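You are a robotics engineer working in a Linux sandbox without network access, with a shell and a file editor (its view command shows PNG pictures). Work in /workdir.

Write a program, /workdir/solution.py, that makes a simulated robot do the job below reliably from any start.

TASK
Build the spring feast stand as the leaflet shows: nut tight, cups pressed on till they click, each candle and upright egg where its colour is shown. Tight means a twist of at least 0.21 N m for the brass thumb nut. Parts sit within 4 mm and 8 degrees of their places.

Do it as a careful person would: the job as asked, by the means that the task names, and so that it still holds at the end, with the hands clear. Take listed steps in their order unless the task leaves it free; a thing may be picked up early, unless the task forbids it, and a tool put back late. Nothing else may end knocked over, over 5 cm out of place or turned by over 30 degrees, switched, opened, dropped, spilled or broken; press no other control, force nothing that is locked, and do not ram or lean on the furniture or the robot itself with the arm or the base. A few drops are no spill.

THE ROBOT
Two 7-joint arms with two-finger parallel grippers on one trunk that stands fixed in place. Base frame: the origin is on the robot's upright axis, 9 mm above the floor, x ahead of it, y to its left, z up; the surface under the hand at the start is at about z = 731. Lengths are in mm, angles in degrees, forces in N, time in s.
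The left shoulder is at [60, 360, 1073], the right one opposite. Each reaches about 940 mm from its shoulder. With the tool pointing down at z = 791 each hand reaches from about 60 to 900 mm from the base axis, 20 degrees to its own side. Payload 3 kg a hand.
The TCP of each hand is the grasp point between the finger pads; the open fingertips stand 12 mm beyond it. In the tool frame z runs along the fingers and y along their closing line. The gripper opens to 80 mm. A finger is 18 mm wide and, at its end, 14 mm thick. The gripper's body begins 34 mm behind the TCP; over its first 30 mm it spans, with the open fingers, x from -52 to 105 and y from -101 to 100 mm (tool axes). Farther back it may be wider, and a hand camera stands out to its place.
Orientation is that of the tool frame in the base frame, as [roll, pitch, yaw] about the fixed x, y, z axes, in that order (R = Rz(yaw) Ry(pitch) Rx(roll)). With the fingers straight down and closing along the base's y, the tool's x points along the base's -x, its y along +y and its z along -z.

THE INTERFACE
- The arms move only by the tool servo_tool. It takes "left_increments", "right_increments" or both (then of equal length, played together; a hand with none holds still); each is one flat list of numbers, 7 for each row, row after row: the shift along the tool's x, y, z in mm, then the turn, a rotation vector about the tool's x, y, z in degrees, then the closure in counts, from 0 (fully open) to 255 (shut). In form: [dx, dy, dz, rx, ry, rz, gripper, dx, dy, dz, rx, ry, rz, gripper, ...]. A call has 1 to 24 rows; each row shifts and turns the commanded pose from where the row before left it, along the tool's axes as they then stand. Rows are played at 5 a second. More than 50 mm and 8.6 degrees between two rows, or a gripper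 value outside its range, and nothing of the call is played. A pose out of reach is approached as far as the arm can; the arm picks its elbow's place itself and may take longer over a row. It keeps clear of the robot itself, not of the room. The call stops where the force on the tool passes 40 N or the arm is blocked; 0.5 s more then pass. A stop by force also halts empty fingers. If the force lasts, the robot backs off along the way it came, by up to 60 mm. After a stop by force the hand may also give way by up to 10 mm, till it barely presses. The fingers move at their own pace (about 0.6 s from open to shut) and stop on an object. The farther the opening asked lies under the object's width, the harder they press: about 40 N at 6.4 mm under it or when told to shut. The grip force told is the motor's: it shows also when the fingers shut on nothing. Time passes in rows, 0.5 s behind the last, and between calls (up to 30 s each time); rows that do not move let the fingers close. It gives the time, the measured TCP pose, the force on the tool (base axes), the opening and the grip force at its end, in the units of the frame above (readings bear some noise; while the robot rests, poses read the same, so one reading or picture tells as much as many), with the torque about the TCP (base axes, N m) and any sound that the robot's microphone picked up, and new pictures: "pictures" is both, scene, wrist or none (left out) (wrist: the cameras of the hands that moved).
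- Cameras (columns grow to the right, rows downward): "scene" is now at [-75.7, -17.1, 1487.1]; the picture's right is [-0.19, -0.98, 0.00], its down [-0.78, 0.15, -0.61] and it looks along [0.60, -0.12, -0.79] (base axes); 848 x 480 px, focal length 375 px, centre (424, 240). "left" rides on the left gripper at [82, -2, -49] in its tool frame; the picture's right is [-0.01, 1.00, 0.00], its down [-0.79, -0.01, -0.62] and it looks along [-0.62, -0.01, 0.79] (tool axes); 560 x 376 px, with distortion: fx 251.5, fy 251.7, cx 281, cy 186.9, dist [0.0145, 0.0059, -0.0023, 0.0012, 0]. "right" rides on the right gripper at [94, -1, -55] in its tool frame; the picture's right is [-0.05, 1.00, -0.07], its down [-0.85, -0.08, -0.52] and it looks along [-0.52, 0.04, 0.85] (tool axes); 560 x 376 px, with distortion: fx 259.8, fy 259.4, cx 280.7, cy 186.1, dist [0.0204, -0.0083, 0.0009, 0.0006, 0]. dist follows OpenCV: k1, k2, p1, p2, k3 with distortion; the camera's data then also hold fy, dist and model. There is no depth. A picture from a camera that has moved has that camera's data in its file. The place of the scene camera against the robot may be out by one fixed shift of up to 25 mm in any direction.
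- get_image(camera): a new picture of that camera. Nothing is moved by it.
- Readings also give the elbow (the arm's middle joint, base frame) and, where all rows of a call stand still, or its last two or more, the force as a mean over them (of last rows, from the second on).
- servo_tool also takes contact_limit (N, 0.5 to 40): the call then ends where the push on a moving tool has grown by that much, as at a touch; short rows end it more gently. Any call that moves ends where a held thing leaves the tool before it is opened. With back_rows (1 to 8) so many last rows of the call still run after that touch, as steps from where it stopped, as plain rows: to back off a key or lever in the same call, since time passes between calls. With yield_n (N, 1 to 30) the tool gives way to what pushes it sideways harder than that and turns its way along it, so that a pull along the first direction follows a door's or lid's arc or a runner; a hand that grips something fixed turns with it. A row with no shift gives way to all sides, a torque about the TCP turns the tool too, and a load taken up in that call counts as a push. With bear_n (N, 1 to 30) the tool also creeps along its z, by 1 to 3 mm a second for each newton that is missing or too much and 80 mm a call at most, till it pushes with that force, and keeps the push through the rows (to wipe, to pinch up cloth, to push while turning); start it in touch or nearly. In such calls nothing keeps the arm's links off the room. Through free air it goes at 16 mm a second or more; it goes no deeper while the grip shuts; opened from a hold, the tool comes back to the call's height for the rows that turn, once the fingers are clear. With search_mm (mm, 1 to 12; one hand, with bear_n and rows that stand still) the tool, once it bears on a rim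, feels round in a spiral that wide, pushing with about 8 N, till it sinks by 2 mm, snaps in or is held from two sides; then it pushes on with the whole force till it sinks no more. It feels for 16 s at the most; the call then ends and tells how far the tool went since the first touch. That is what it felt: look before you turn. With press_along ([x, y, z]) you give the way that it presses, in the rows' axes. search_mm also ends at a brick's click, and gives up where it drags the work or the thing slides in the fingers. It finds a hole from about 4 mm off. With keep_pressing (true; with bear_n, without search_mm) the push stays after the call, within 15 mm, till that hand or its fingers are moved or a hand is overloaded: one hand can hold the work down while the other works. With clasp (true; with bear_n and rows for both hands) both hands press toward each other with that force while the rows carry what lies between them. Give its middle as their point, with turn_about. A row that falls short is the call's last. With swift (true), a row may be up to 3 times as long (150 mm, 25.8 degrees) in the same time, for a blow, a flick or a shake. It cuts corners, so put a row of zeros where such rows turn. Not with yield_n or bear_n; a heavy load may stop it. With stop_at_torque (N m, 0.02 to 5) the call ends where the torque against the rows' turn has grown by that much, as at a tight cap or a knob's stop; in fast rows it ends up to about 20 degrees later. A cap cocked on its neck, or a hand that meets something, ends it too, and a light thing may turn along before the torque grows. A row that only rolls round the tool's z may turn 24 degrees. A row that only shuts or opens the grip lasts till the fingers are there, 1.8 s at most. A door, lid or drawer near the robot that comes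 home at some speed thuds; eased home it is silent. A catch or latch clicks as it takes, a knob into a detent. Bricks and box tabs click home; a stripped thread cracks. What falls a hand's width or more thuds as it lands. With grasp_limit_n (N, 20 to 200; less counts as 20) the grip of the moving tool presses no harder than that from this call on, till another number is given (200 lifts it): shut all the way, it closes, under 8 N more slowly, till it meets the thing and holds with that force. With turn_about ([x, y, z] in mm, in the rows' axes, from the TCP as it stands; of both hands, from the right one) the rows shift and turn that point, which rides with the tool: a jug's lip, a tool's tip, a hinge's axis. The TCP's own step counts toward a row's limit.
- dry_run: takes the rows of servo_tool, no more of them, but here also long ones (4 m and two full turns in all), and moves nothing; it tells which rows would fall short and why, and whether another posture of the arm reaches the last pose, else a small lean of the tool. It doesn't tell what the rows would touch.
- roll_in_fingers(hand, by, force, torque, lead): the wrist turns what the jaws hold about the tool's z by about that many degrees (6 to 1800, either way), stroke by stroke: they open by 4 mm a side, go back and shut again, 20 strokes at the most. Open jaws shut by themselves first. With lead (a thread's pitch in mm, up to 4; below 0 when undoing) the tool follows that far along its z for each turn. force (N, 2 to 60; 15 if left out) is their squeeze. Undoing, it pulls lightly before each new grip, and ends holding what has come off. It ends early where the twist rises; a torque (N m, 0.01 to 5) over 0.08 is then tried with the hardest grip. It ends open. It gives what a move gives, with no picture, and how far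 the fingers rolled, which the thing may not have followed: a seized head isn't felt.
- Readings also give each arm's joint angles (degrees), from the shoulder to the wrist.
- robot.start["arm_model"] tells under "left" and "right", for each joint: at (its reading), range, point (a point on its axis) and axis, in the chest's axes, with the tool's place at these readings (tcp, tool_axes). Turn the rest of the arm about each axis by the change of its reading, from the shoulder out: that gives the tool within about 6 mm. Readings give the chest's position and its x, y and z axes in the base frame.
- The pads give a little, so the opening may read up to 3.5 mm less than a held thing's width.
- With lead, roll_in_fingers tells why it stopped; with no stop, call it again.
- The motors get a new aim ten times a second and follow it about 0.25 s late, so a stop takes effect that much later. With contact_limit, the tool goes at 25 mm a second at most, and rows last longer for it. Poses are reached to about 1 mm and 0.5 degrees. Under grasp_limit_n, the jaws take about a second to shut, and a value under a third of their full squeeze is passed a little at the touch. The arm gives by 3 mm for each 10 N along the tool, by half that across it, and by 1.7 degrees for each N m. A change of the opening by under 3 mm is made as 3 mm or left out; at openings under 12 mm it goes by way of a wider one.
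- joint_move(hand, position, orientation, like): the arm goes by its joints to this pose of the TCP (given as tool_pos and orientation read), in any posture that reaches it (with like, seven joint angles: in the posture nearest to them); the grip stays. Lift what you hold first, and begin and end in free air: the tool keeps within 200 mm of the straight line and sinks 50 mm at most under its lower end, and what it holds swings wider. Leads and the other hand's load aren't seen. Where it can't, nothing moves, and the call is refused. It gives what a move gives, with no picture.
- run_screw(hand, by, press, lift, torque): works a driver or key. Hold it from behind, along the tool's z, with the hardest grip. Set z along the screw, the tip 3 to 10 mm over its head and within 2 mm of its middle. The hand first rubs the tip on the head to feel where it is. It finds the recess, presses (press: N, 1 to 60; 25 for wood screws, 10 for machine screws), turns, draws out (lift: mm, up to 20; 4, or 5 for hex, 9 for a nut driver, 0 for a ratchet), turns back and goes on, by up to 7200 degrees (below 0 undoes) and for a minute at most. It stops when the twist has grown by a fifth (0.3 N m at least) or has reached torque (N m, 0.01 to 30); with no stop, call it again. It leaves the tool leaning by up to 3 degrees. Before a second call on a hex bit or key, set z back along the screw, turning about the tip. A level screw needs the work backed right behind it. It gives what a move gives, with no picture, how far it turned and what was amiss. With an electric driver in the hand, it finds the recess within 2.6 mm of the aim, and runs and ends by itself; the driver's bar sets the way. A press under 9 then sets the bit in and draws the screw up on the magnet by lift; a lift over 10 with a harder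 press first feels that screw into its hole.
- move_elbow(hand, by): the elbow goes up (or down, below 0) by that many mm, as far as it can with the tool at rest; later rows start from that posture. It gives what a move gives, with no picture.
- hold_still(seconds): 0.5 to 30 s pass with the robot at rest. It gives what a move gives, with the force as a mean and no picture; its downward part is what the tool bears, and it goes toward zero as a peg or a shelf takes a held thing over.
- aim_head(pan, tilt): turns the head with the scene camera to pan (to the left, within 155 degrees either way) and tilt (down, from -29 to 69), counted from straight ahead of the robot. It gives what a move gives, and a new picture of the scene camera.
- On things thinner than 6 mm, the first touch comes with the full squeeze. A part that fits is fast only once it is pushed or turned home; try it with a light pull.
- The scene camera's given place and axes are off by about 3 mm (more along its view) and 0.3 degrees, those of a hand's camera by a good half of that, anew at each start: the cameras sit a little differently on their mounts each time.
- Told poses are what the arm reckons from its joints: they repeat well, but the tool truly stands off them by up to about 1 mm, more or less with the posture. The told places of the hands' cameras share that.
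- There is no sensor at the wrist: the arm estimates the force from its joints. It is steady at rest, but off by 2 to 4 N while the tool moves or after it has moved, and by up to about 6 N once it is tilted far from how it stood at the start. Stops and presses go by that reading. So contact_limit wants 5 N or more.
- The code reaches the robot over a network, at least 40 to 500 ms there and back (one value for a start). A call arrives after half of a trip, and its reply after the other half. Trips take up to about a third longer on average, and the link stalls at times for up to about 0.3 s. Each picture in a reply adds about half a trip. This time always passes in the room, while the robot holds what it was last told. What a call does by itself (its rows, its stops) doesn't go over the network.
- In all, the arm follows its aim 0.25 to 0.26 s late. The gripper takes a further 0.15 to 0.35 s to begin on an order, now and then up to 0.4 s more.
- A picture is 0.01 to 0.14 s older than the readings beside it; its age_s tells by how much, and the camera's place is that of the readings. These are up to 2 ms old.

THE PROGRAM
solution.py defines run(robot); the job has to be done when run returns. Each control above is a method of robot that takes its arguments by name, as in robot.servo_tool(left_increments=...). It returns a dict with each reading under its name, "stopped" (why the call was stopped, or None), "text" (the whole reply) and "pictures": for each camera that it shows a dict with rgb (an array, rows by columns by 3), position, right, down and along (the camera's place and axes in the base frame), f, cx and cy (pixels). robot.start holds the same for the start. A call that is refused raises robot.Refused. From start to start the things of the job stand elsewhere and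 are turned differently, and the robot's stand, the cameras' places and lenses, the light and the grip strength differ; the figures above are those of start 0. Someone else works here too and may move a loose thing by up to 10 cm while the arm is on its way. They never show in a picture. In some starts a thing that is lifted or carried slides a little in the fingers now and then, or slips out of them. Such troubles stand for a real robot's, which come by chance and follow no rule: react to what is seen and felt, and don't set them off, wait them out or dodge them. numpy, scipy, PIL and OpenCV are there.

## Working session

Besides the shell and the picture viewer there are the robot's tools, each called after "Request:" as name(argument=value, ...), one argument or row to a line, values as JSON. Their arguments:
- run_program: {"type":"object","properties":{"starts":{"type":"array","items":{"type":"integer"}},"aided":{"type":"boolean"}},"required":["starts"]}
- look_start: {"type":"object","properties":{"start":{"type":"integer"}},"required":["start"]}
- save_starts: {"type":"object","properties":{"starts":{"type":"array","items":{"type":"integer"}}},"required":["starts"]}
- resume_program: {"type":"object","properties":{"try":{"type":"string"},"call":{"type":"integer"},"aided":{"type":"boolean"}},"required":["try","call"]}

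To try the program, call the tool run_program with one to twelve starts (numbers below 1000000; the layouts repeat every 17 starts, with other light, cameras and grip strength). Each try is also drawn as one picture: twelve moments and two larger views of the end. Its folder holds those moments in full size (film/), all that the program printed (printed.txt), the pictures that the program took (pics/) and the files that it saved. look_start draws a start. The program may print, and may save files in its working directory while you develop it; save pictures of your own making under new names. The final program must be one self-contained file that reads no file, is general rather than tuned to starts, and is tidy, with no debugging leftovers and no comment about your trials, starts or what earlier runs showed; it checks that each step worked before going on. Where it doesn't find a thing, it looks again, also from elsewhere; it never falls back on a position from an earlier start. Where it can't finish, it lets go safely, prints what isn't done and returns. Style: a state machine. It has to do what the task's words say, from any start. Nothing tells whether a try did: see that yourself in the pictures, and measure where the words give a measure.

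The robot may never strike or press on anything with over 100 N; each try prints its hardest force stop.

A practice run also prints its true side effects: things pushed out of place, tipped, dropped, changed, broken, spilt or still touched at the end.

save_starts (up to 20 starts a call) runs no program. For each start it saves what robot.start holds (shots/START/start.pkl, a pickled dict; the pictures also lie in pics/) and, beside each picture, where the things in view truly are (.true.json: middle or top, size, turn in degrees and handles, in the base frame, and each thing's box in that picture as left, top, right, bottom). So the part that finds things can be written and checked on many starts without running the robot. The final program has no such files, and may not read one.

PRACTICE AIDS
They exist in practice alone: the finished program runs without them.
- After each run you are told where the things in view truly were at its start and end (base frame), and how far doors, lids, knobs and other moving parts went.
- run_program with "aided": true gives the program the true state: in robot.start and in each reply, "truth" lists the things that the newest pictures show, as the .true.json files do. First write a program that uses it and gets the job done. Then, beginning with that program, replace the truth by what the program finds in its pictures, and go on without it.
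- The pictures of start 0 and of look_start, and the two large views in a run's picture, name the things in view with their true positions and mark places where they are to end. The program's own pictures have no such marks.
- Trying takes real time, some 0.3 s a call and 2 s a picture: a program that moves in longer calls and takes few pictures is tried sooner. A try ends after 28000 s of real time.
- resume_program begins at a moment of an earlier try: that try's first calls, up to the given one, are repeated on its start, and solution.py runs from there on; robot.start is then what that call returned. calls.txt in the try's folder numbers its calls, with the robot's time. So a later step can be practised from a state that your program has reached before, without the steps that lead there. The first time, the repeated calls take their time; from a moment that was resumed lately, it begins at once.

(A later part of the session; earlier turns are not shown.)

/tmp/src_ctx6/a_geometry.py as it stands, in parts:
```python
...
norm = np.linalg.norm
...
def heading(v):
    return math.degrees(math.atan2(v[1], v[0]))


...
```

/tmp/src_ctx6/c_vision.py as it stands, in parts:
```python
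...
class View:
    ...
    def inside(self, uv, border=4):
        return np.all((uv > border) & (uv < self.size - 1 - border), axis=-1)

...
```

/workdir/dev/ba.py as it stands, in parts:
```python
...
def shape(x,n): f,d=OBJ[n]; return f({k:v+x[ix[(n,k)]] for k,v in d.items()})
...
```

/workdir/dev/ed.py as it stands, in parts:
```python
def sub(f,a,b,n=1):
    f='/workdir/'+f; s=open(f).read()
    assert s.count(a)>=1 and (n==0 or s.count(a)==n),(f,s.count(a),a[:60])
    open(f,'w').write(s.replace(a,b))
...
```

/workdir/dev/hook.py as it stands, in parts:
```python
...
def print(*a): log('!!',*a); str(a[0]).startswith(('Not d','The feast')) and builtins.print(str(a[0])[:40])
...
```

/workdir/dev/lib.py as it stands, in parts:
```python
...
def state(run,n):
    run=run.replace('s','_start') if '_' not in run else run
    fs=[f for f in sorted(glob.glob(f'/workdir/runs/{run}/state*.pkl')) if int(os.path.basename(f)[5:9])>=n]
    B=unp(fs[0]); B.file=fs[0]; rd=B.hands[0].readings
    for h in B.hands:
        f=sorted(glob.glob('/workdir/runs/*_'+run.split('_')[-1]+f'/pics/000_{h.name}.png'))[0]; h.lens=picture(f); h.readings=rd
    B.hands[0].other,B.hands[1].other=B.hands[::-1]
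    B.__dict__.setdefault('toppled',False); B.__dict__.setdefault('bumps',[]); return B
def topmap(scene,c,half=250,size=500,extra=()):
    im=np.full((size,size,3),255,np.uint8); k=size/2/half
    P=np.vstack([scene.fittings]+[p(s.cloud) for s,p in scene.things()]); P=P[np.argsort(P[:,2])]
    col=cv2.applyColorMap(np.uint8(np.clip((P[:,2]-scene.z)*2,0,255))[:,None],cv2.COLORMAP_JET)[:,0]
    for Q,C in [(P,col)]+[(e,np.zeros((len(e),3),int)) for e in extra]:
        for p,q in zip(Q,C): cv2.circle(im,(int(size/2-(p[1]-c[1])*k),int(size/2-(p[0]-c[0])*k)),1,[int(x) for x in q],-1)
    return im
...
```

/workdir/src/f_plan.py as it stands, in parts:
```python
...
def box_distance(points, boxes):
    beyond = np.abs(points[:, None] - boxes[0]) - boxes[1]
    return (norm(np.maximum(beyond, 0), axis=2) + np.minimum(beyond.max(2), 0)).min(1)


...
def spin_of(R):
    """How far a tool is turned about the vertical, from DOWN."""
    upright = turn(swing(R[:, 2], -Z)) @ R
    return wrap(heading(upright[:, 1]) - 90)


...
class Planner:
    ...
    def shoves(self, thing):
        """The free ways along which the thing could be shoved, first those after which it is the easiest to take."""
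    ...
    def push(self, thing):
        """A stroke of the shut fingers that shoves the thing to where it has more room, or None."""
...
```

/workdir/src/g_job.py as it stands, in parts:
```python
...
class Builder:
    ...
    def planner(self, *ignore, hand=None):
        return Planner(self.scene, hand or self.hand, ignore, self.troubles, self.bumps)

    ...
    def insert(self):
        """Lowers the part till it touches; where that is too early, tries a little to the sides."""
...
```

```bash
cd /workdir && cat dev/t11.py; cat dev/hook.py; cat dev/sum.sh; cat dev/lib.py | head -80
```

```text
"""offline: plan for lying parts + hand-over"""
import sys; sys.path.insert(0,'/workdir/dev')
from lib import *
def goto(h,rows):
    j=h.joints
    for r in rows:
        k=h.linkage.solve(j,r); j=j if k is None else k
    h.readings[h.name+'_joint angles']=j; h.readings[h.name+'_tool_pos']=r.p; h.readings[h.name+'_orientation']=Rotation.from_matrix(r.R).as_euler('xyz',True); h.aim=h.pose
    if h.load: h.load.pose=h.pose@h.hold
Builder.travel=lambda s,rows: goto(s.hand,rows or 1/0)
def _st(h,p): h.readings[h.name+'_joint angles']=vec(*EASY_POSTURE); goto(h,[Pose(p,DOWN)]*2)
Hand.straighten=_st
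class _R: Refused=KeyError
Builder.robot=_R
def trial(B,t):
    B.thing=t; B.seat=next(s for s in B.seats if str(s)==str(t) and not s.thing); t0=time.time()
    try: r=B.plan()
    except Trouble as e: return print(t,'FAIL %.0fs'%(time.time()-t0))
    o=B.option; h=B.hand; out=f'{B.thing} t{t.pose.tilt:.0f} {r.name} {B.errand and B.errand.name} {h.name[0]} cost {o.cost:.0f} lean {180-o.tool.tilt:.0f} at {t.pose.local(o.tool.p).round()} w{o.width:.0f} {o.stroke if o.stroke is not None else ""} {time.time()-t0:.0f}s'
    if B.errand is State.HAND_OVER:
        t0=time.time(); h.load,h.hold,h.held_width=t,o.tool.inverse@t.pose,o.width; h.readings[h.name+'_gripper_width']=o.width; B.scene.loose.remove(t); goto(h,o.rows+[o.tool,o.tool.shifted(50*Z)])
        giving,taking=B.planner(h.other),B.planner(h,hand=h.other)
        g=giving.second_grasp(Grasp(0.0,h.hold.inverse,h.held_width),taking.seating_grasps(t,B.places())); rows=g and giving.meeting(taking,g)
        if rows:
            goto(h,rows); rel=h.hold@g.tool; B.hand=h.other; h.readings[h.other.name+'_gripper_width']=g.width+10
            ok=[]
            bf=t.pose@g.tool@Pose(-(g.hover+30)*Z); rr=B.planner().route(bf,[t.pose@g.tool]); ok.append(rr and len(rr)); rr and goto(h.other,rr)
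            for off in ([0,45,0],[0,-45,0],[0,0,0],[0,0,20]):
                rr=B.planner().line(bf@Pose(off)); ok.append(rr and len(rr)); rr and goto(h.other,rr)
            out+=f' | g2 {g.cost:.0f} lean {180-g.tool.tilt:.0f} ang {rel.tilt:.0f} gap {hands_gap(rel,(o.width,g.width)):.0f} at {(h.pose.p-B.scene.z*Z).round()} n{len(rows)} {ok} {time.time()-t0:.0f}s'
        else: out+=f' | NO MEETING {bool(g)}'
    print(out,flush=True)
def lay(B,name,k,spot,yaw):
    t=next(t for t in B.scene.loose if name in str(t)); t.pose=resting(t.shape,turn(Z,yaw)@turn(RESTS[t.kind][k][0]),vec(*spot,B.scene.z)); return t
if __name__=='__main__':
    for a in sys.argv[1:]:
        r,n=a.split(':'); B=state(r,int(n)); print(B.file[-20:],end=' '); trial(B,B.thing)


# ================= dev instrumentation
import pickle, time, traceback, builtins
np.set_printoptions(precision=1,suppress=True,linewidth=200)
_LOG=open('log.txt','w'); _N=[0]; _T0=time.time(); _TR={}; _PICS=[]
def log(*a): builtins.print(*a,file=_LOG,flush=True)
def print(*a): log('!!',*a); str(a[0]).startswith(('Not d','The feast')) and builtins.print(str(a[0])[:40])
def P_(p): return '(%.1f %.1f %.1f)'%tuple(p)
class _Robot:
    def __init__(s,r): s.r=r; s.start=r.start; s.Refused=r.Refused
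    def __getattr__(s,name):
        def f(**k):
            _N[0]+=1; r=getattr(s.r,name)(**k); h=k.get('hand') or k.get('camera') or ('left' if 'left_increments' in k else 'right')
            if name=='get_image':
                log('   #%d pic'%_N[0]); r['pictures'][h]['n']=_N[0]; _TR['now']=r.get('truth') or []
            elif name!='dry_run':
                ex={a[:25]:str(b)[:50] for a,b in r.items() if 'allow' not in a and not a.startswith(('left_','right_','chest','head','stopped in','stops so')) and a not in('text','pictures','truth','time_s') and b is not None}
                log('   #%d'%_N[0],h[0],name[:5],len(k.get(h+'_increments',()))//7,*[f'{a[:6]}={b}' for a,b in k.items() if 'incre' not in a and a not in('hand','turn_about','position','orientation','like','keep_pressing')],P_(r[h+'_tool_pos']),'F(%.0f %.0f %.0f)'%tuple(r[h+'_wrist_force']),'M',r[h+'_moment'][2],'w',r[h+'_gripper_width'],'j3 %.0f j7 %.0f'%(r[h+'_joint angles'][2],r[h+'_joint angles'][6]),ex or '')
            return r
        return f
_vi=View.__init__
def _vinit(s,picture,*a,**k): _vi(s,picture,*a,**k); s.n=picture.get('n')
View.__init__=_vinit
View.__getstate__=lambda s:{**{k:v for k,v in s.__dict__.items() if k not in('raw','rgb','hsv','covered','darkness')},'maps':{}}
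Shape.__getstate__=lambda s:{k:v for k,v in s.__dict__.items() if k not in('cloud',)}
Solid.__getstate__=lambda s:{k:v for k,v in s.__dict__.items() if k not in('hull','planes')}
Hand.__getstate__=Builder.__getstate__=lambda s:{k:({a:b for a,b in v.items() if a not in('pictures','rgb')} if k in('readings','lens') else v) for k,v in s.__dict__.items() if k!='robot'}
class _Pk(pickle.Pickler):
    def persistent_id(s,o): return o.__name__ if isinstance(o,type) and globals().get(o.__name__) is o and o.__module__==Pose.__module__ else None
class _Un(pickle.Unpickler):
    def persistent_load(s,n): return globals()[n]
_fs=fit_shape; _FITS=[]; _QUIET=[0]
def fit_shape(shape,pose,views,others=(),*a,**k):
    f=_fs(shape,pose,views,others,*a,**k)
    if not _QUIET[0]:
        F=k.get('frame') or Pose(); _FITS.append((shape,pose,[__import__('copy').copy(v) for v in views],[tuple(o) for o in others],a,k,f))
        for v in _FITS[-1][2]: v.in_front=list(v.in_front)
        _slim()
        log('  fit%d r%.0f'%(len(_FITS)-1,shape.radius),[v.n for v in views],'d',P_((f.pose.p-pose.p)@F.R),'rot',P_(turn_vector(f.pose.R@pose.R.T)@F.R),'sup %.2f len %.0f'%(f.support,f.length))
    return f
def _quiet(cls,name):
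    o=getattr(cls,name)
    def f(*a,**k):
        _QUIET[0]+=1
        try: return o(*a,**k)
        finally: _QUIET[0]-=1
    setattr(cls,name,f)
for _n in('__init__','detect','review'): _quiet(Scene,_n)
for _n in('measure_hold','sight'): _quiet(Builder,_n)
def _keep(t,views,others):
    _FITS.append((t.shape,t.pose,[__import__('copy').copy(v) for v in views],[tuple(o) for o in others],(),{},Fit(t.pose,t.quality,0))); _FITS[-1][5].update(kind=t.kind,colour=t.colour,truth=_TR.get('now'))
    for v in _FITS[-1][2]: v.in_front=list(v.in_front)[:1]
    _slim(); return len(_FITS)-1
def _slim():
    for v in _FITS[-1][2]: v.__dict__=v.__getstate__()
_mh=Builder.measure_hold; _sg=Builder.sight; _rf=refit; _Q=[]
def refit(*a,**k):
    t=_rf(*a,**k); _Q.append(t); del _Q[:-12]; return t
def _mh2(s):
    h=s.hand; T=h.pose; old=h.hold; p0=h.load.pose; ref=s.gripped; del _Q[:]; r=_mh(s); e0=_true(replace(h.load,pose=p0),T.R); h.load.pose=T@h.hold
    log('  hold',h.load,'ref',ref.n,'q',*['%.2f'%t.quality for t in _Q],'prior',e0,*(['SLID',P_(h.hold(h.load.shape.centre)-old(h.load.shape.centre)),'r%.1f'%turn_vector(h.hold.R@old.R.T)[1],'now',_true(h.load,T.R)] if r else [])); return r
def _sg2(s,seat,views):
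    t,ok=_sg(s,seat,views); I=seat.ideal(s.scene.stand); log('  sight',seat,'fit%d'%_keep(t,views,s.scene.things(seat.thing)),ok,'q%.2f off'%t.quality,P_(seat.pose(s.scene.stand).local(t.pose.p)),'ideal',P_(I.local(t.pose.p)),'tilt %.1f'%t.pose.tilt,_true(t)); _FITS[-1][5].update(place=seat.pose(s.scene.stand),released=seat.thing.pose); return t,ok
Builder.measure_hold=_mh2; Builder.sight=_sg2
def _true(t,R=np.eye(3)):
    m=[x for x in _TR.get('now',()) if t.kind in x['name'].replace('candle arm','arm').replace('candle cup','cup').replace('walnut','') and (t.colour or '') in x['name']]
    if not m: return ''
    x=min(m,key=lambda x:norm(x['centre']-t.centre)); return 'err'+P_((t.centre-x['centre'])@R)+' tilt %.0f/%d dyaw %.0f'%(t.pose.tilt,x['tilt'],wrap(t.pose.yaw-x['yaw'],SYMMETRY.get(t.kind,1)))
def _wrap(name):
    o=getattr(Builder,name)
    def f(s):
        if name in('choose','align','recover','inspect','press','tighten','plan','hand_over'):
            with open(f'state{_N[0]:04d}_{name}.pkl','wb') as fh: _Pk(fh).dump(s)
        if globals().get('STOP') and STOP(s,name): return State.END
        log(name.upper(),s.seat or '','#%d t%.0f'%(_N[0],time.time()-_T0)); r=o(s)
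        if name in('plan',): t=s.thing; log('  =',t,P_(t.centre),'tilt %.1f q %.2f'%(t.pose.tilt,t.quality),_true(t),'| %s cost %.0f lean %.0f spin %.0f'%(s.errand and s.errand.name,s.option.cost,180-s.option.tool.tilt,spin_of(s.option.tool.R)) if s.option else '')
        if name=='read_leaflet': log('  stand',P_(s.scene.stand.pose.p),'yaw %.1f scale %.4f'%(s.scene.stand.pose.yaw,s.scene.scale),[x.colour for x in s.seats if x.colour],len(s.scene.loose))
        return r
    setattr(Builder,name,f)
for _s in State:
    if _s is not State.END: _wrap(_s.name.lower())
_ntw=Builder.feel_nut
def _nuttruth(s):
    s.hand.picture(); T=_TR['now']; n=[x for x in T if 'thumb' in x['name']]; t=[x for x in T if 'stand' in x['name']]
    return 'nut yaw %d z %s stand yaw %d at %s'%(wrap(n[0]['yaw']-t[0]['yaw']),n[0]['centre'][2],t[0]['yaw'],t[0]['centre']) if n and t else ''
def _ntw2(s,top):
    r=_ntw(s,top); log('  twist top %.2f over seat %.2f'%(r,r-s.seat.pose(s.scene.stand)(s.scene.scale*NUT_HEIGHT*Z)[2]),_nuttruth(s) if globals().get('NUTT') else ''); return r
Builder.feel_nut=_ntw2
_pl=Hand.play
def _pl2(s,poses,**k):
    j0=j=s.joints; low=abs(j[5]); hi=j[3]
    for p in poses:
        if j is not None: j=s.linkage.solve(j,p)
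        if j is not None: low=min(low,abs(j[5])); hi=max(hi,j[3])
    r=_pl(s,poses,**k)
    if not r['stopped'] and 'bear_n' not in k and (j is None or np.abs(j-s.joints).max()>12): log('  posture from',j0.round(),'pred',None if j is None else j.round(),'real',s.joints.round(),'min j6 %.0f max j4 %.0f rows %d'%(low,hi,len(poses)))
    return r
Hand.play=_pl2
def run(robot):
    R=_Robot(robot)
    try:
        if globals().get('RESUME'):
            import re,json,glob,os
            B=_Un(open(RESUME,'rb')).load(); B.robot=R; rd=dict(robot.start); d=os.path.dirname(RESUME); n,name=re.search(r'state(\d+)_(\w+)\.pkl',RESUME).groups(); _N[0]=int(n)
            for h in B.hands:
                f=sorted(glob.glob('/workdir/runs/*_'+d.split('_')[-1]+f'/pics/000_{h.name}.png'))[0]; h.lens=json.load(open(f[:-4]+'.json')); h.lens['rgb']=cv2.imread(f); h.robot=R; h.readings=rd
            B.hands[0].other,B.hands[1].other=B.hands[::-1]; B.__dict__.setdefault('errand',State.ALIGN); B.__dict__.setdefault('bumps',[]); globals().get('PREP') and PREP(B)
            B.run(State[name.upper()])
        else:
            if robot.start.get('truth'):
                try: R.aim_head(pan=150,tilt=0)
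                except robot.Refused as e: log('!! aim_head',e); _N[0]-=1
            Builder(R).run()
    except Exception: log(traceback.format_exc()); builtins.print(traceback.format_exc()[-500:])
    finally:
        with open('fits.pkl','wb') as fh: _Pk(fh).dump(_FITS)
#!/bin/bash
# dev/sum.sh RUN : troubles per start
cd /workdir; for r in runs/$1_*; do n=${r##*start}; echo "== $n L$((n%17)) calls $(wc -l < $r/calls.txt) jm $(grep -c ' joint ' $r/log.txt) post $(grep -c '^  posture' $r/log.txt) slid $(grep -c SLID $r/log.txt) $(grep -o '^SET_ASIDE\|^PUSH\|^HAND_OVER' $r/log.txt | sort | uniq -c | tr -s ' \n' ' ') $(grep '^  twist' $r/log.txt | tail -1) $(grep -o "'heard': '[^']*'" $r/log.txt | grep -v snap | sort | uniq -c | tr -s ' \n' ' ')"; grep '^!!\|Error' $r/log.txt | grep -v 'aim_head\|is built' | cut -c4-90 | uniq -c | head -${2:-10} | sed 's/^ *//'; done
"""exec all of src/ into this namespace + offline helpers"""
import glob, json, pickle, sys, time, os
for _f in sorted(glob.glob('/workdir/src/*.py')): exec(compile(open(_f).read(),_f,'exec'))
np.set_printoptions(precision=2,suppress=True,linewidth=200)
def picture(f):
    d=json.load(open(f[:-4]+'.json')); d['rgb']=cv2.imread(f)[...,::-1].copy(); return d
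def loadview(f,gain=Tone()):
    d=picture(f); return View(d,camera_pose(d),gain)
def overlay(view,things,others=(),size=300,full=False):
    """crop around things with expected edges drawn (green found / red not); flipped upright"""
    uv=np.vstack([view.project(p(s.vertices)) for s,p in things]).clip(0,view.size)
    c=(uv.min(0)+uv.max(0))/2; h=max((uv.max(0)-uv.min(0)).max()*0.65,15)
    W=H=size
    if full: c=view.size/2; h=c[0]; H=int(size*view.size[1]/view.size[0])
    k=size/(2*h); M=np.array([[-k,0,W/2+k*c[0]],[0,-k,H/2+k*c[1]]])
    im=cv2.warpAffine(np.clip(view.raw*np.float32(view.tone.gain),0,255).astype(np.uint8)[...,::-1],M,(W,H),flags=cv2.INTER_CUBIC)
    for s,p in things:
        P,n,col=expected_edges(view,s,p,[o for o in others if tuple(o)[1] is not p])
        if not len(P): continue
        u=view.project(P); off,cl=find_edges(view,u,n,col,2)
        for q,o,c_ in zip(u@M[:,:2].T+M[:,2],off,cl):
            x,y=int(round(q[0])),int(round(q[1]))
            if 0<=x<W and 0<=y<H: im[y:y+1+(k>3),x:x+1+(k>3)]=(0,255,0) if abs(o)<1 and c_>0.3 else (255,0,255)
    return im
def sheet(ims,cols,f='v/a.png'):
    h=max(i.shape[0] for i in ims); w=max(i.shape[1] for i in ims)
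    M=np.zeros((-(-len(ims)//cols)*h,cols*w,3),np.uint8)
    for k,i in enumerate(ims): M[k//cols*h:k//cols*h+i.shape[0],k%cols*w:k%cols*w+i.shape[1]]=i
    cv2.imwrite(f,M)
def label(im,t):
    cv2.putText(im,t,(3,12),0,0.42,(0,0,0),3); cv2.putText(im,t,(3,12),0,0.42,(255,255,255),1); return im
def survey(n):
    """hands, [(hand,view)], truth for a stored survey"""
    f=sorted(glob.glob(f'/workdir/runs/*_start{n}/survey.pkl'))
    if f: st,pics,truth=pickle.load(open(f[-1],'rb'))
    else:
        st=pickle.load(open(f'/workdir/shots/{n}/start.pkl','rb')); truth=pickle.load(open(f'/workdir/runs/004_start{n}/truth.pkl','rb'))
        pics=[(h,picture(g)) for h in('left','right') for g in sorted(glob.glob(f'/workdir/runs/004_start{n}/pics/*{h}.png'))[1:]]
    H={h:Hand(h,None,st) for h in('left','right')}
    for h in H.values(): h.calibrate([p for k,p in pics if k==h.name]); h.tone=measure_tone([h.view(p) for k,p in pics if k==h.name])
    return H,[H[k].view(p) for k,p in pics],truth
class _Un(pickle.Unpickler):
    def persistent_load(s,n): return globals()[n]
def unp(f): return _Un(open(f,'rb')).load()
def revive(v,run):
    v.raw=cv2.imread(picfile(run,v.n))[...,::-1].copy(); return v
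def picfile(run,n):
    import re
    ns=[int(x) for x in re.findall(r'#(\d+) pic',open(f'/workdir/runs/{run}/log.txt').read())]
    fs=sorted((f for f in glob.glob(f'/workdir/runs/{run}/pics/*.png') if '/000_' not in f),key=lambda f:int(os.path.basename(f).split('_')[0]))
    return fs[ns.index(n)-len(ns)]
def fits(run):
    F=unp(f'/workdir/runs/{run}/fits.pkl')
    for f in F:
        for v in f[2]:
            if v.n: revive(v,run)
    return F
def runview(run,n,B):
    f=picfile(run,n); p=picture(f); h=[h for h in B.hands if h.name in f][0]
    tool=camera_pose(p)@h.told_mount.inverse; v=View(p,tool@h.mount,h.tone); v.n=n; return v
def state(run,n):
    run=run.replace('s','_start') if '_' not in run else run
    fs=[f for f in sorted(glob.glob(f'/workdir/runs/{run}/state*.pkl')) if int(os.path.basename(f)[5:9])>=n]
    B=unp(fs[0]); B.file=fs[0]; rd=B.hands[0].readings
    for h in B.hands:
        f=sorted(glob.glob('/workdir/runs/*_'+run.split('_')[-1]+f'/pics/000_{h.name}.png'))[0]; h.lens=picture(f); h.readings=rd
    B.hands[0].other,B.hands[1].other=B.hands[::-1]
    B.__dict__.setdefault('toppled',False); B.__dict__.setdefault('bumps',[]); return B
def topmap(scene,c,half=250,size=500,extra=()):
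    im=np.full((size,size,3),255,np.uint8); k=size/2/half
    P=np.vstack([scene.fittings]+[p(s.cloud) for s,p in scene.things()]); P=P[np.argsort(P[:,2])]
    col=cv2.applyColorMap(np.uint8(np.clip((P[:,2]-scene.z)*2,0,255))[:,None],cv2.COLORMAP_JET)[:,0]
    for Q,C in [(P,col)]+[(e,np.zeros((len(e),3),int)) for e in extra]:
        for p,q in zip(Q,C): cv2.circle(im,(int(size/2-(p[1]-c[1])*k),int(size/2-(p[0]-c[0])*k)),1,[int(x) for x in q],-1)
    return im
def handview(run,n,B,width=None):
    """view with the fingers masked"""
    import re
    run=run.replace('s','_start') if '_' not in run else run
    f=picfile(run,n); p=picture(f); h=[h for h in B.hands if h.name in f][0]
```

```bash
cd /workdir && cat > /tmp/p1.py <<'E'
import sys; sys.path.insert(0,'/workdir/dev')
from t11 import *
import cProfile,pstats
B=state('030s52',576); print(B.file, B.thing, B.troubles)
t=B.thing; h=B.hand
P=B.planner(t,h.other,hand=h)
print(len(t.shape.cloud), len(P.points), len(P.cells))
pr=cProfile.Profile(); pr.enable(); t0=time.time()
W=P.shoves(t); print(len(W),time.time()-t0,[ (round(heading(w)),round(norm(w))) for w in W[:30]])
pr.disable(); pstats.Stats(pr).sort_stats('tottime').print_stats(6)
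im=topmap(B.scene,t.centre,250,600); cv2.imwrite('v/a.png',im)
E
python3 /tmp/p1.py 2>&1 | cut -c1-400 | head -40
```

```text
/workdir/runs/030_start52/state0576_plan.pkl pot 0
7176 62832 634
42 25.223254442214966 [(150, 38), (140, 38), (150, 55), (130, 38), (160, 38), (160, 55), (120, 38), (160, 25), (150, 25), (110, 38), (170, 38), (170, 25), (140, 25), (130, 25), (180, 38), (120, 25), (-140, 25), (180, 25), (-130, 25), (-150, 25), (-160, 25), (-170, 25), (-120, 38), (-110, 55), (-100, 80), (-110, 38), (-120, 25), (-140, 38), (-100, 55), (-110, 25)]
         257303 function calls in 25.223 seconds

   Ordered by: internal time
   List reduced from 110 to 6 due to restriction <6>

   ncalls  tottime  percall  cumtime  percall filename:lineno(function)
    27357   13.951    0.001   13.951    0.001 {method 'reduce' of 'numpy.ufunc' objects}
     5124    4.503    0.001   19.960    0.004 /workdir/src/f_plan.py:21(box_distance)
      781    3.100    0.004    3.113    0.004 /workdir/src/f_plan.py:395(<genexpr>)
     2520    0.999    0.000   20.968    0.008 /workdir/src/f_plan.py:188(gaps)
       42    0.354    0.008   21.436    0.510 /workdir/src/f_plan.py:389(cost)
```

View /workdir/v/a.png

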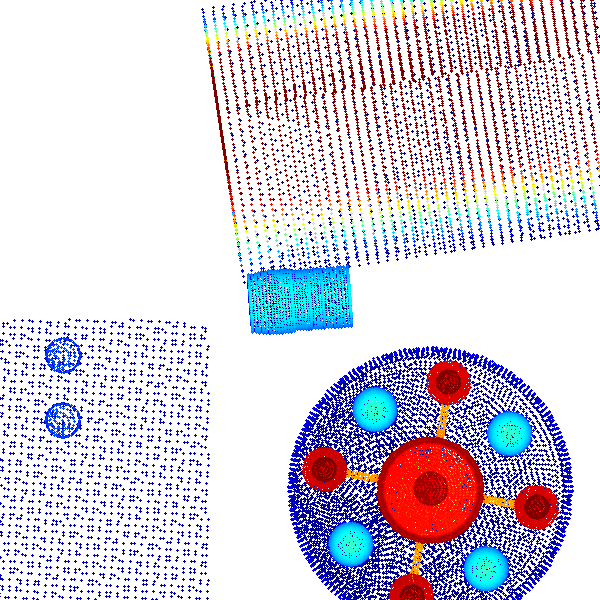

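```bash
cd /workdir && cat > /tmp/e.py <<'E'
import sys; sys.path.insert(0,'/workdir/dev')
from ed import *
f='/workdir/src/f_plan.py'
sub(f,'''    beyond = np.abs(points[:, None] - boxes[0]) - boxes[1]
    return (norm(np.maximum(beyond, 0), axis=2) + np.minimum(beyond.max(2), 0)).min(1)
''','''    """The distance of each point to the nearest box; below 0 inside."""
    points, middles, halves = (np.ascontiguousarray(array.T, np.float32) for array in (points, *boxes))
    beyond = np.abs(points[:, None] - middles[..., None]) - halves[..., None]
    return (np.sqrt(np.sum(np.maximum(beyond, 0) ** 2, 0)) + np.minimum(beyond.max(0), 0)).min(0).astype(float)
''')
E
cat dev/ed.py; python3 /tmp/e.py; cat > /tmp/p1.py <<'E'
import sys; sys.path.insert(0,'/workdir/dev')
from t11 import *
import cProfile,pstats
B=state('030s52',576); print(B.file, B.thing, B.troubles)
t=B.thing; h=B.hand
P=B.planner(t,h.other,hand=h)
pr=cProfile.Profile(); pr.enable(); t0=time.time()
o=P.push(t); print(time.time()-t0,o.stroke,heading(o.stroke),o.cost,o.tool.p,o.tool.R[:,2],spin_of(o.tool.R))
pr.disable(); pstats.Stats(pr).sort_stats('cumtime').print_stats(12)
E
python3 /tmp/p1.py 2>&1 | cut -c1-150 | head -30
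```

```text
def sub(f,a,b,n=1):
    f='/workdir/'+f; s=open(f).read()
    assert s.count(a)>=1 and (n==0 or s.count(a)==n),(f,s.count(a),a[:60])
    open(f,'w').write(s.replace(a,b))
def between(f,a,b,new):
    """replace from the start of a up to the start of b"""
    f='/workdir/'+f; s=open(f).read(); i=s.index(a); j=s.index(b,i+1) if b else len(s)
    open(f,'w').write(s[:i]+new+s[j:])
/workdir/runs/030_start52/state0576_plan.pkl pot 0
115.42626953125 [-24.43  29.11   0.  ] 130.0 80.8356346384257 [667.61  83.11 790.19] [ 0.15  0.03 -0.99] 9.999999995559222
         2494715 function calls (2491736 primitive calls) in 115.423 seconds

   Ordered by: cumulative time
   List reduced from 285 to 12 due to restriction <12>

   ncalls  tottime  percall  cumtime  percall filename:lineno(function)
        1    0.296    0.296  115.426  115.426 /workdir/src/f_plan.py:397(push)
    37150   21.216    0.001  104.707    0.003 /workdir/src/f_plan.py:21(box_distance)
   384465   79.799    0.000   79.799    0.000 {method 'reduce' of 'numpy.ufunc' objects}
   184529    0.082    0.000   50.728    0.000 {method 'max' of 'numpy.ndarray' objects}
     5497    0.130    0.000   32.725    0.006 /workdir/src/f_plan.py:197(crowding)
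     5505    1.696    0.000   32.574    0.006 /workdir/src/f_plan.py:188(gaps)
        1    0.009    0.009   26.347   26.347 /workdir/src/f_plan.py:379(shoves)
     3922    0.001    0.000   25.659    0.007 {built-in method builtins.sorted}
       42    0.363    0.009   22.358    0.532 /workdir/src/f_plan.py:389(cost)
     2562    0.016    0.000   21.984    0.009 /workdir/src/f_plan.py:391(<genexpr>)

Traceback (most recent call last):
  File "/tmp/e.py", line 4, in <module>
    sub(f,'''    beyond = np.abs(points[:, None] - boxes[0]) - boxes[1]
    ~~~^^^^^^^^^^^^^^^^^^^^^^^^^^^^^^^^^^^^^^^^^^^^^^^^^^^^^^^^^^^^^^^^
  File "/workdir/dev/ed.py", line 2, in sub
    f='/workdir/'+f; s=open(f).read()
                       ~~~~^^^
FileNotFoundError: [Errno 2] No such file or directory: '/workdir//workdir/src/f_plan.py'
```

```bash
cd /workdir && grep -n -A4 '^def box_distance' src/f_plan.py && sed -i "s#f='/workdir/src/f_plan.py'#f='src/f_plan.py'#" /tmp/e.py && python3 /tmp/e.py && python3 /tmp/p1.py 2>&1 | cut -c1-150 | head -22
```

```text
21:def box_distance(points, boxes):
22-    beyond = np.abs(points[:, None] - boxes[0]) - boxes[1]
23-    return (norm(np.maximum(beyond, 0), axis=2) + np.minimum(beyond.max(2), 0)).min(1)
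24-
25-
/workdir/runs/030_start52/state0576_plan.pkl pot 0
14.7670419216156 [-24.43  29.11   0.  ] 130.0 80.83564272093746 [667.61  83.11 790.19] [ 0.15  0.03 -0.99] 9.999999995559222
         2717615 function calls (2714636 primitive calls) in 14.766 seconds

   Ordered by: cumulative time
   List reduced from 286 to 12 due to restriction <12>

   ncalls  tottime  percall  cumtime  percall filename:lineno(function)
        1    0.142    0.142   14.767   14.767 /workdir/src/f_plan.py:399(push)
    37150    4.713    0.000    6.374    0.000 /workdir/src/f_plan.py:21(box_distance)
        1    0.008    0.008    6.315    6.315 /workdir/src/f_plan.py:381(shoves)
     3922    0.001    0.000    6.166    0.002 {built-in method builtins.sorted}
     5497    0.035    0.000    3.734    0.001 /workdir/src/f_plan.py:199(crowding)
     5505    1.095    0.000    3.687    0.001 /workdir/src/f_plan.py:190(gaps)
       43    0.002    0.000    3.543    0.082 /workdir/src/f_plan.py:396(<genexpr>)
      147    0.000    0.000    3.537    0.024 {built-in method builtins.all}
      781    3.519    0.005    3.534    0.005 /workdir/src/f_plan.py:397(<genexpr>)
       42    0.380    0.009    2.622    0.062 /workdir/src/f_plan.py:391(cost)
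     2562    0.005    0.000    2.234    0.001 /workdir/src/f_plan.py:393(<genexpr>)
6976/4018    0.006    0.000    1.521    0.000 {built-in method builtins.sum}
```

```bash
cd /workdir && for r in 37 38 40 41 44 53; do echo == $r; awk '/^INSPECT/{f=1} f&&/^  sight/' runs/030_start$r/log.txt | head -12 | cut -c9-140; done; grep -n -A22 '^def refit' src/e_scene.py
```

```text
== 37
red egg fit105 True q0.86 off (-1.4 3.8 2.1) ideal (-1.4 3.8 2.1) tilt 7.4 err(-1.2 1.2 1.9) tilt 7/1 dyaw 0
blue egg fit106 False q0.91 off (5.2 -0.5 1.2) ideal (5.2 -0.5 1.2) tilt 10.4 err(0.2 -0.9 0.9) tilt 10/0 dyaw -0
green egg fit107 False q0.83 off (-3.2 2.3 3.4) ideal (-3.2 2.3 3.4) tilt 10.4 err(0.1 -0.3 3.0) tilt 10/1 dyaw 0
yellow egg fit108 True q0.76 off (0.9 1.1 0.6) ideal (0.9 1.1 0.6) tilt 4.1 err(-0.9 1.5 0.7) tilt 4/0 dyaw -0
pot fit109 True q0.81 off (1.5 1.2 -1.3) ideal (1.5 1.2 -1.3) tilt 0.3 err(0.0 0.4 -0.6) tilt 0/0 dyaw 0
blue candle fit110 True q0.94 off (-0.3 0.2 1.2) ideal (1.8 -0.2 -2.8) tilt 3.0 err(-1.0 -0.0 -0.1) tilt 3/2 dyaw -0
green candle fit111 True q0.95 off (0.5 -0.3 1.1) ideal (1.4 -0.1 -3.0) tilt 2.4 err(0.2 -0.1 -0.3) tilt 2/2 dyaw -0
yellow candle fit112 True q0.92 off (0.6 -0.1 0.6) ideal (1.1 0.8 -3.1) tilt 2.3 err(0.3 -0.1 -0.3) tilt 2/2 dyaw -0
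red candle fit113 True q0.92 off (-0.5 -0.0 0.8) ideal (1.7 0.9 -3.3) tilt 2.7 err(0.2 0.2 -0.5) tilt 3/2 dyaw -0
blue egg fit115 True q0.00 off (-0.3 1.6 0.6) ideal (-0.3 1.6 0.6) tilt 4.4 err(-0.9 -0.6 0.6) tilt 4/0 dyaw 0
blue egg fit117 True q0.77 off (0.6 -3.3 0.5) ideal (0.6 -3.3 0.5) tilt 5.2 err(-0.5 -1.0 0.4) tilt 5/0 dyaw 0
green egg fit119 True q0.00 off (-0.1 -0.7 0.4) ideal (-0.1 -0.7 0.4) tilt 0.7 err(0.4 -0.0 0.5) tilt 1/1 dyaw -0
== 38
red egg fit124 False q0.81 off (1.2 -5.1 2.5) ideal (1.2 -5.1 2.5) tilt 9.5 err(1.1 -1.9 2.9) tilt 9/1 dyaw 0
blue egg fit125 True q0.84 off (2.6 0.5 -0.1) ideal (2.6 0.5 -0.1) tilt 5.8 err(1.2 -1.2 0.5) tilt 6/2 dyaw 0
green egg fit126 False q0.79 off (3.0 4.7 2.4) ideal (3.0 4.7 2.4) tilt 8.8 err(0.3 1.3 2.9) tilt 9/3 dyaw 0
yellow egg fit127 True q0.59 off (-2.1 -1.2 2.3) ideal (-2.1 -1.2 2.3) tilt 5.4 err(-0.6 0.3 2.9) tilt 5/0 dyaw 0
pot fit128 True q0.65 off (0.2 0.5 -0.9) ideal (0.2 0.5 -0.9) tilt 0.4 err(-0.4 -0.1 1.6) tilt 0/0 dyaw -0
blue candle fit129 True q0.80 off (1.4 2.7 0.8) ideal (1.1 2.4 -3.4) tilt 1.9 err(-0.5 1.2 0.1) tilt 2/2 dyaw -0
green candle fit130 True q0.78 off (-0.9 -1.8 -0.4) ideal (1.5 1.8 -3.5) tilt 2.8 err(-1.5 0.3 0.0) tilt 3/2 dyaw 0
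yellow candle fit131 True q0.82 off (-0.2 -0.9 0.4) ideal (1.9 0.9 -3.3) tilt 2.4 err(-0.4 -0.3 0.2) tilt 2/2 dyaw 0
red candle fit132 True q0.82 off (1.0 1.0 1.3) ideal (-0.5 -0.7 -2.3) tilt 3.2 err(-0.2 0.8 1.2) tilt 3/2 dyaw 0
red egg fit134 True q0.79 off (0.8 -1.8 0.1) ideal (0.8 -1.8 0.1) tilt 4.4 err(1.4 -2.8 0.8) tilt 4/1 dyaw 0
green egg fit136 True q0.00 off (2.3 2.2 0.2) ideal (2.3 2.2 0.2) tilt 4.0 err(2.3 -2.1 0.9) tilt 4/3 dyaw -0
green egg fit138 False q0.73 off (0.2 5.7 1.4) ideal (0.2 5.7 1.4) tilt 8.0 err(-1.0 1.9 2.0) tilt 8/3 dyaw -0
== 40
red egg fit101 True q0.66 off (-1.3 -0.4 0.0) ideal (-1.3 -0.4 0.0) tilt 2.3 err(-0.2 -0.4 -0.4) tilt 2/0 dyaw 0
blue egg fit102 True q0.85 off (3.1 -1.1 0.2) ideal (3.1 -1.1 0.2) tilt 7.5 err(0.4 -1.2 -0.4) tilt 7/2 dyaw 0
green egg fit103 True q0.75 off (-1.8 1.9 2.4) ideal (-1.8 1.9 2.4) tilt 5.7 err(0.6 -0.2 1.9) tilt 6/0 dyaw -0
yellow egg fit104 False q0.68 off (0.6 -2.7 -0.1) ideal (0.6 -2.7 -0.1) tilt 8.2 
pot fit105 True q0.80 off (0.5 0.3 -1.1) ideal (0.5 0.3 -1.1) tilt 0.5 err(-0.3 -0.8 -0.3) tilt 1/0 dyaw 0
blue candle fit106 True q0.93 off (-0.4 -0.4 1.1) ideal (0.9 -0.5 -1.5) tilt 1.5 err(0.1 -0.3 0.1) tilt 1/1 dyaw -0
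green candle fit107 True q0.96 off (1.0 -0.6 0.3) ideal (1.7 -1.1 -3.2) tilt 2.6 err(-0.0 -0.9 -0.6) tilt 3/2 dyaw -0
yellow candle fit108 True q0.91 off (0.4 0.8 1.3) ideal (1.8 -0.9 -3.0) tilt 2.5 err(0.4 0.2 -0.4) tilt 2/2 dyaw 0
red candle fit109 True q0.92 off (-0.9 0.3 0.7) ideal (1.2 -1.4 -2.9) tilt 2.5 err(-0.7 0.6 -0.3) tilt 3/2 dyaw -0
yellow egg fit111 True q0.00 off (-0.6 -0.6 0.0) ideal (-0.6 -0.6 0.0) tilt 2.7 
yellow egg fit113 True q0.57 off (-1.5 -0.1 -0.8) ideal (-1.5 -0.1 -0.8) tilt 3.3 err(-1.0 0.2 -1.2) tilt 3/0 dyaw -0
== 41
red egg fit108 False q0.79 off (1.0 6.1 1.3) ideal (1.0 6.1 1.3) tilt 10.7 err(1.5 2.7 2.2) tilt 11/0 dyaw -0
blue egg fit109 True q0.92 off (2.3 -0.1 -0.7) ideal (2.3 -0.1 -0.7) tilt 3.7 err(0.9 0.9 0.5) tilt 4/1 dyaw 0
green egg fit110 False q0.83 off (6.4 0.3 0.6) ideal (6.4 0.3 0.6) tilt 12.7 err(1.6 0.8 1.3) tilt 13/0 dyaw 0
yellow egg fit111 False q0.64 off (3.4 -3.5 0.9) ideal (3.4 -3.5 0.9) tilt 9.9 err(0.5 -0.1 1.9) tilt 10/0 dyaw 0
pot fit112 True q0.75 off (1.0 -0.1 -2.2) ideal (1.0 -0.1 -2.2) tilt 0.7 err(0.8 0.8 0.0) tilt 1/0 dyaw -0
blue candle fit113 True q0.94 off (0.2 -0.1 1.0) ideal (1.9 -0.5 -3.6) tilt 2.4 err(1.0 0.4 0.6) tilt 2/2 dyaw 0
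green candle fit114 True q0.94 off (-0.7 0.1 1.3) ideal (1.0 0.2 -3.2) tilt 2.2 err(0.2 -0.3 1.0) tilt 2/2 dyaw 0
yellow candle fit115 True q0.89 off (-0.4 -0.2 0.4) ideal (1.5 0.9 -4.2) tilt 2.3 err(1.1 0.6 -0.0) tilt 2/2 dyaw -0
red candle fit116 True q0.86 off (0.3 -0.3 0.3) ideal (2.2 0.6 -4.2) tilt 2.5 err(1.4 0.0 -0.0) tilt 3/2 dyaw 0
red egg fit118 True q0.00 off (0.3 -0.1 -0.5) ideal (0.3 -0.1 -0.5) tilt 0.2 err(0.6 1.6 0.9) tilt 0/0 dyaw 0
red egg fit120 True q0.74 off (0.3 1.8 0.7) ideal (0.3 1.8 0.7) tilt 3.3 err(0.5 1.2 2.0) tilt 3/0 dyaw -0
green egg fit122 True q0.43 off (-0.3 0.1 0.0) ideal (-0.3 0.1 0.0) tilt 1.1 err(1.0 -0.1 1.3) tilt 1/0 dyaw 0
== 44
red egg fit109 True q0.75 off (-0.1 2.8 1.7) ideal (-0.1 2.8 1.7) tilt 3.1 err(-0.3 0.7 1.5) tilt 3/3 dyaw -0
blue egg fit110 True q0.61 off (-2.4 -1.9 2.3) ideal (-2.4 -1.9 2.3) tilt 6.7 err(0.3 -0.6 2.0) tilt 7/0 dyaw 0
green egg fit111 False q0.76 off (-4.0 4.6 0.9) ideal (-4.0 4.6 0.9) tilt 10.1 err(0.1 0.7 0.4) tilt 10/0 dyaw 0
yellow egg fit112 False q0.63 off (-3.6 3.6 -1.2) ideal (-3.6 3.6 -1.2) tilt 9.9 err(0.9 1.7 -1.7) tilt 10/0 dyaw 0
pot fit113 True q0.65 off (0.5 -0.7 -1.4) ideal (0.5 -0.7 -1.4) tilt 0.6 err(0.5 -0.7 -0.4) tilt 1/0 dyaw -0
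blue candle fit114 True q0.83 off (-0.3 -2.2 0.4) ideal (1.1 -1.6 -3.1) tilt 2.4 err(1.0 0.1 0.0) tilt 2/2 dyaw 0
green candle fit115 True q0.88 off (-0.2 0.6 0.1) ideal (1.5 0.1 -3.3) tilt 2.4 err(0.1 -0.6 -0.2) tilt 2/2 dyaw 0
yellow candle fit116 True q0.70 off (0.6 -1.2 -0.3) ideal (1.6 -1.5 -3.6) tilt 3.0 err(0.8 0.3 -0.5) tilt 3/2 dyaw 0
red candle fit117 True q0.87 off (-1.8 0.7 1.2) ideal (1.8 -1.5 -1.6) tilt 1.3 err(0.6 -1.0 0.6) tilt 1/1 dyaw 0
green egg fit119 True q0.00 off (0.1 0.3 0.3) ideal (0.1 0.3 0.3) tilt 0.6 err(0.4 2.1 0.1) tilt 1/0 dyaw -0
green egg fit121 True q0.87 off (-0.1 0.9 0.8) ideal (-0.1 0.9 0.8) tilt 1.8 err(0.5 0.6 0.6) tilt 2/0 dyaw 0
yellow egg fit123 True q0.73 off (-0.1 1.5 0.9) ideal (-0.1 1.5 0.9) tilt 2.0 err(-0.3 -0.0 0.7) tilt 2/0 dyaw -0
== 53
red egg fit102 False q0.72 off (3.1 -8.6 3.8) ideal (3.1 -8.6 3.8) tilt 19.4 err(0.4 -1.1 2.1) tilt 19/1 dyaw -0
blue egg fit103 False q0.83 off (7.0 0.8 2.1) ideal (7.0 0.8 2.1) tilt 13.6 err(1.6 -1.5 1.1) tilt 14/0 dyaw 0
green egg fit104 True q0.86 off (0.7 -1.6 1.9) ideal (0.7 -1.6 1.9) tilt 3.1 err(-0.1 -0.6 1.6) tilt 3/0 dyaw -0
yellow egg fit105 True q0.78 off (0.4 -0.5 1.0) ideal (0.4 -0.5 1.0) tilt 4.0 err(-0.7 -0.1 0.7) tilt 4/1 dyaw 0
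pot fit106 True q0.74 off (0.1 0.8 -0.3) ideal (0.1 0.8 -0.3) tilt 0.4 err(0.6 -1.2 0.2) tilt 0/0 dyaw -0
blue candle fit107 True q0.95 off (1.0 1.0 1.0) ideal (1.7 -0.6 -2.1) tilt 2.6 err(0.2 -1.0 0.6) tilt 3/2 dyaw -0
green candle fit108 True q0.93 off (0.7 1.2 0.9) ideal (1.4 -0.9 -2.5) tilt 2.4 err(-0.1 -1.0 0.2) tilt 2/2 dyaw -0
yellow candle fit109 True q0.77 off (-0.2 0.1 0.7) ideal (1.1 -0.8 -1.4) tilt 1.6 err(0.7 -1.0 0.3) tilt 2/1 dyaw -0
red candle fit110 True q0.92 off (-0.7 0.5 1.1) ideal (0.6 -0.2 -1.2) tilt 1.9 err(0.9 -0.6 0.5) tilt 2/2 dyaw -0
red egg fit112 True q0.93 off (0.1 0.1 0.0) ideal (0.1 0.1 0.0) tilt 0.6 err(-0.4 -0.8 -0.3) tilt 1/1 dyaw -0
blue egg fit114 True q0.82 off (-0.2 0.3 0.8) ideal (-0.2 0.3 0.8) tilt 0.8 err(0.3 -1.7 0.5) tilt 1/0 dyaw -0
190:def refit(thing, views, others, **options):
191-    """The thing as fitted anew to the views, judged by its edges and its colour."""
192-    fit = fit_shape(thing.shape, thing.pose, views, others, **options)
193-    match = colour_match(thing.shape, fit.pose, views, others)
194-    quality = fit.support * float(ramp(match, 0.1, 0.65) * ramp(fit.length, 20, 60))
195-    return replace(thing, pose=fit.pose, quality=quality, evidence=quality ** 2 * fit.length)
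196-
197-
198-def resting(shape, R, foot):
199-    """The pose in which the shape, turned by R, stands over this point."""
200-    return Pose(foot - flat(R @ shape.centre) - (shape.vertices @ R[2]).min() * Z, R)
201-
202-
203-def likely_poses(shape, rest, period, spot, views, z):
204-    """Resting poses near the spot that the colours speak for."""
205-    reach = 0.6 * shape.radius + 6
206-    offsets = np.mgrid[-reach:reach:13j, -reach:reach:13j, 0:1].reshape(3, -1).T
207-    scored = []
208-    for yaw in np.arange(0, max(period, 1), 10):
209-        pose = resting(shape, turn(Z, yaw) @ turn(rest), flat(spot) + z * Z)
210-        match = colour_match(shape, pose, views, shifts=offsets, points=30)
211-        scored.append((match.max(), yaw, pose.shifted(offsets[match > 0.97 * match.max() - 1e-9].mean(0))))
212-    scored.sort(reverse=True)
```

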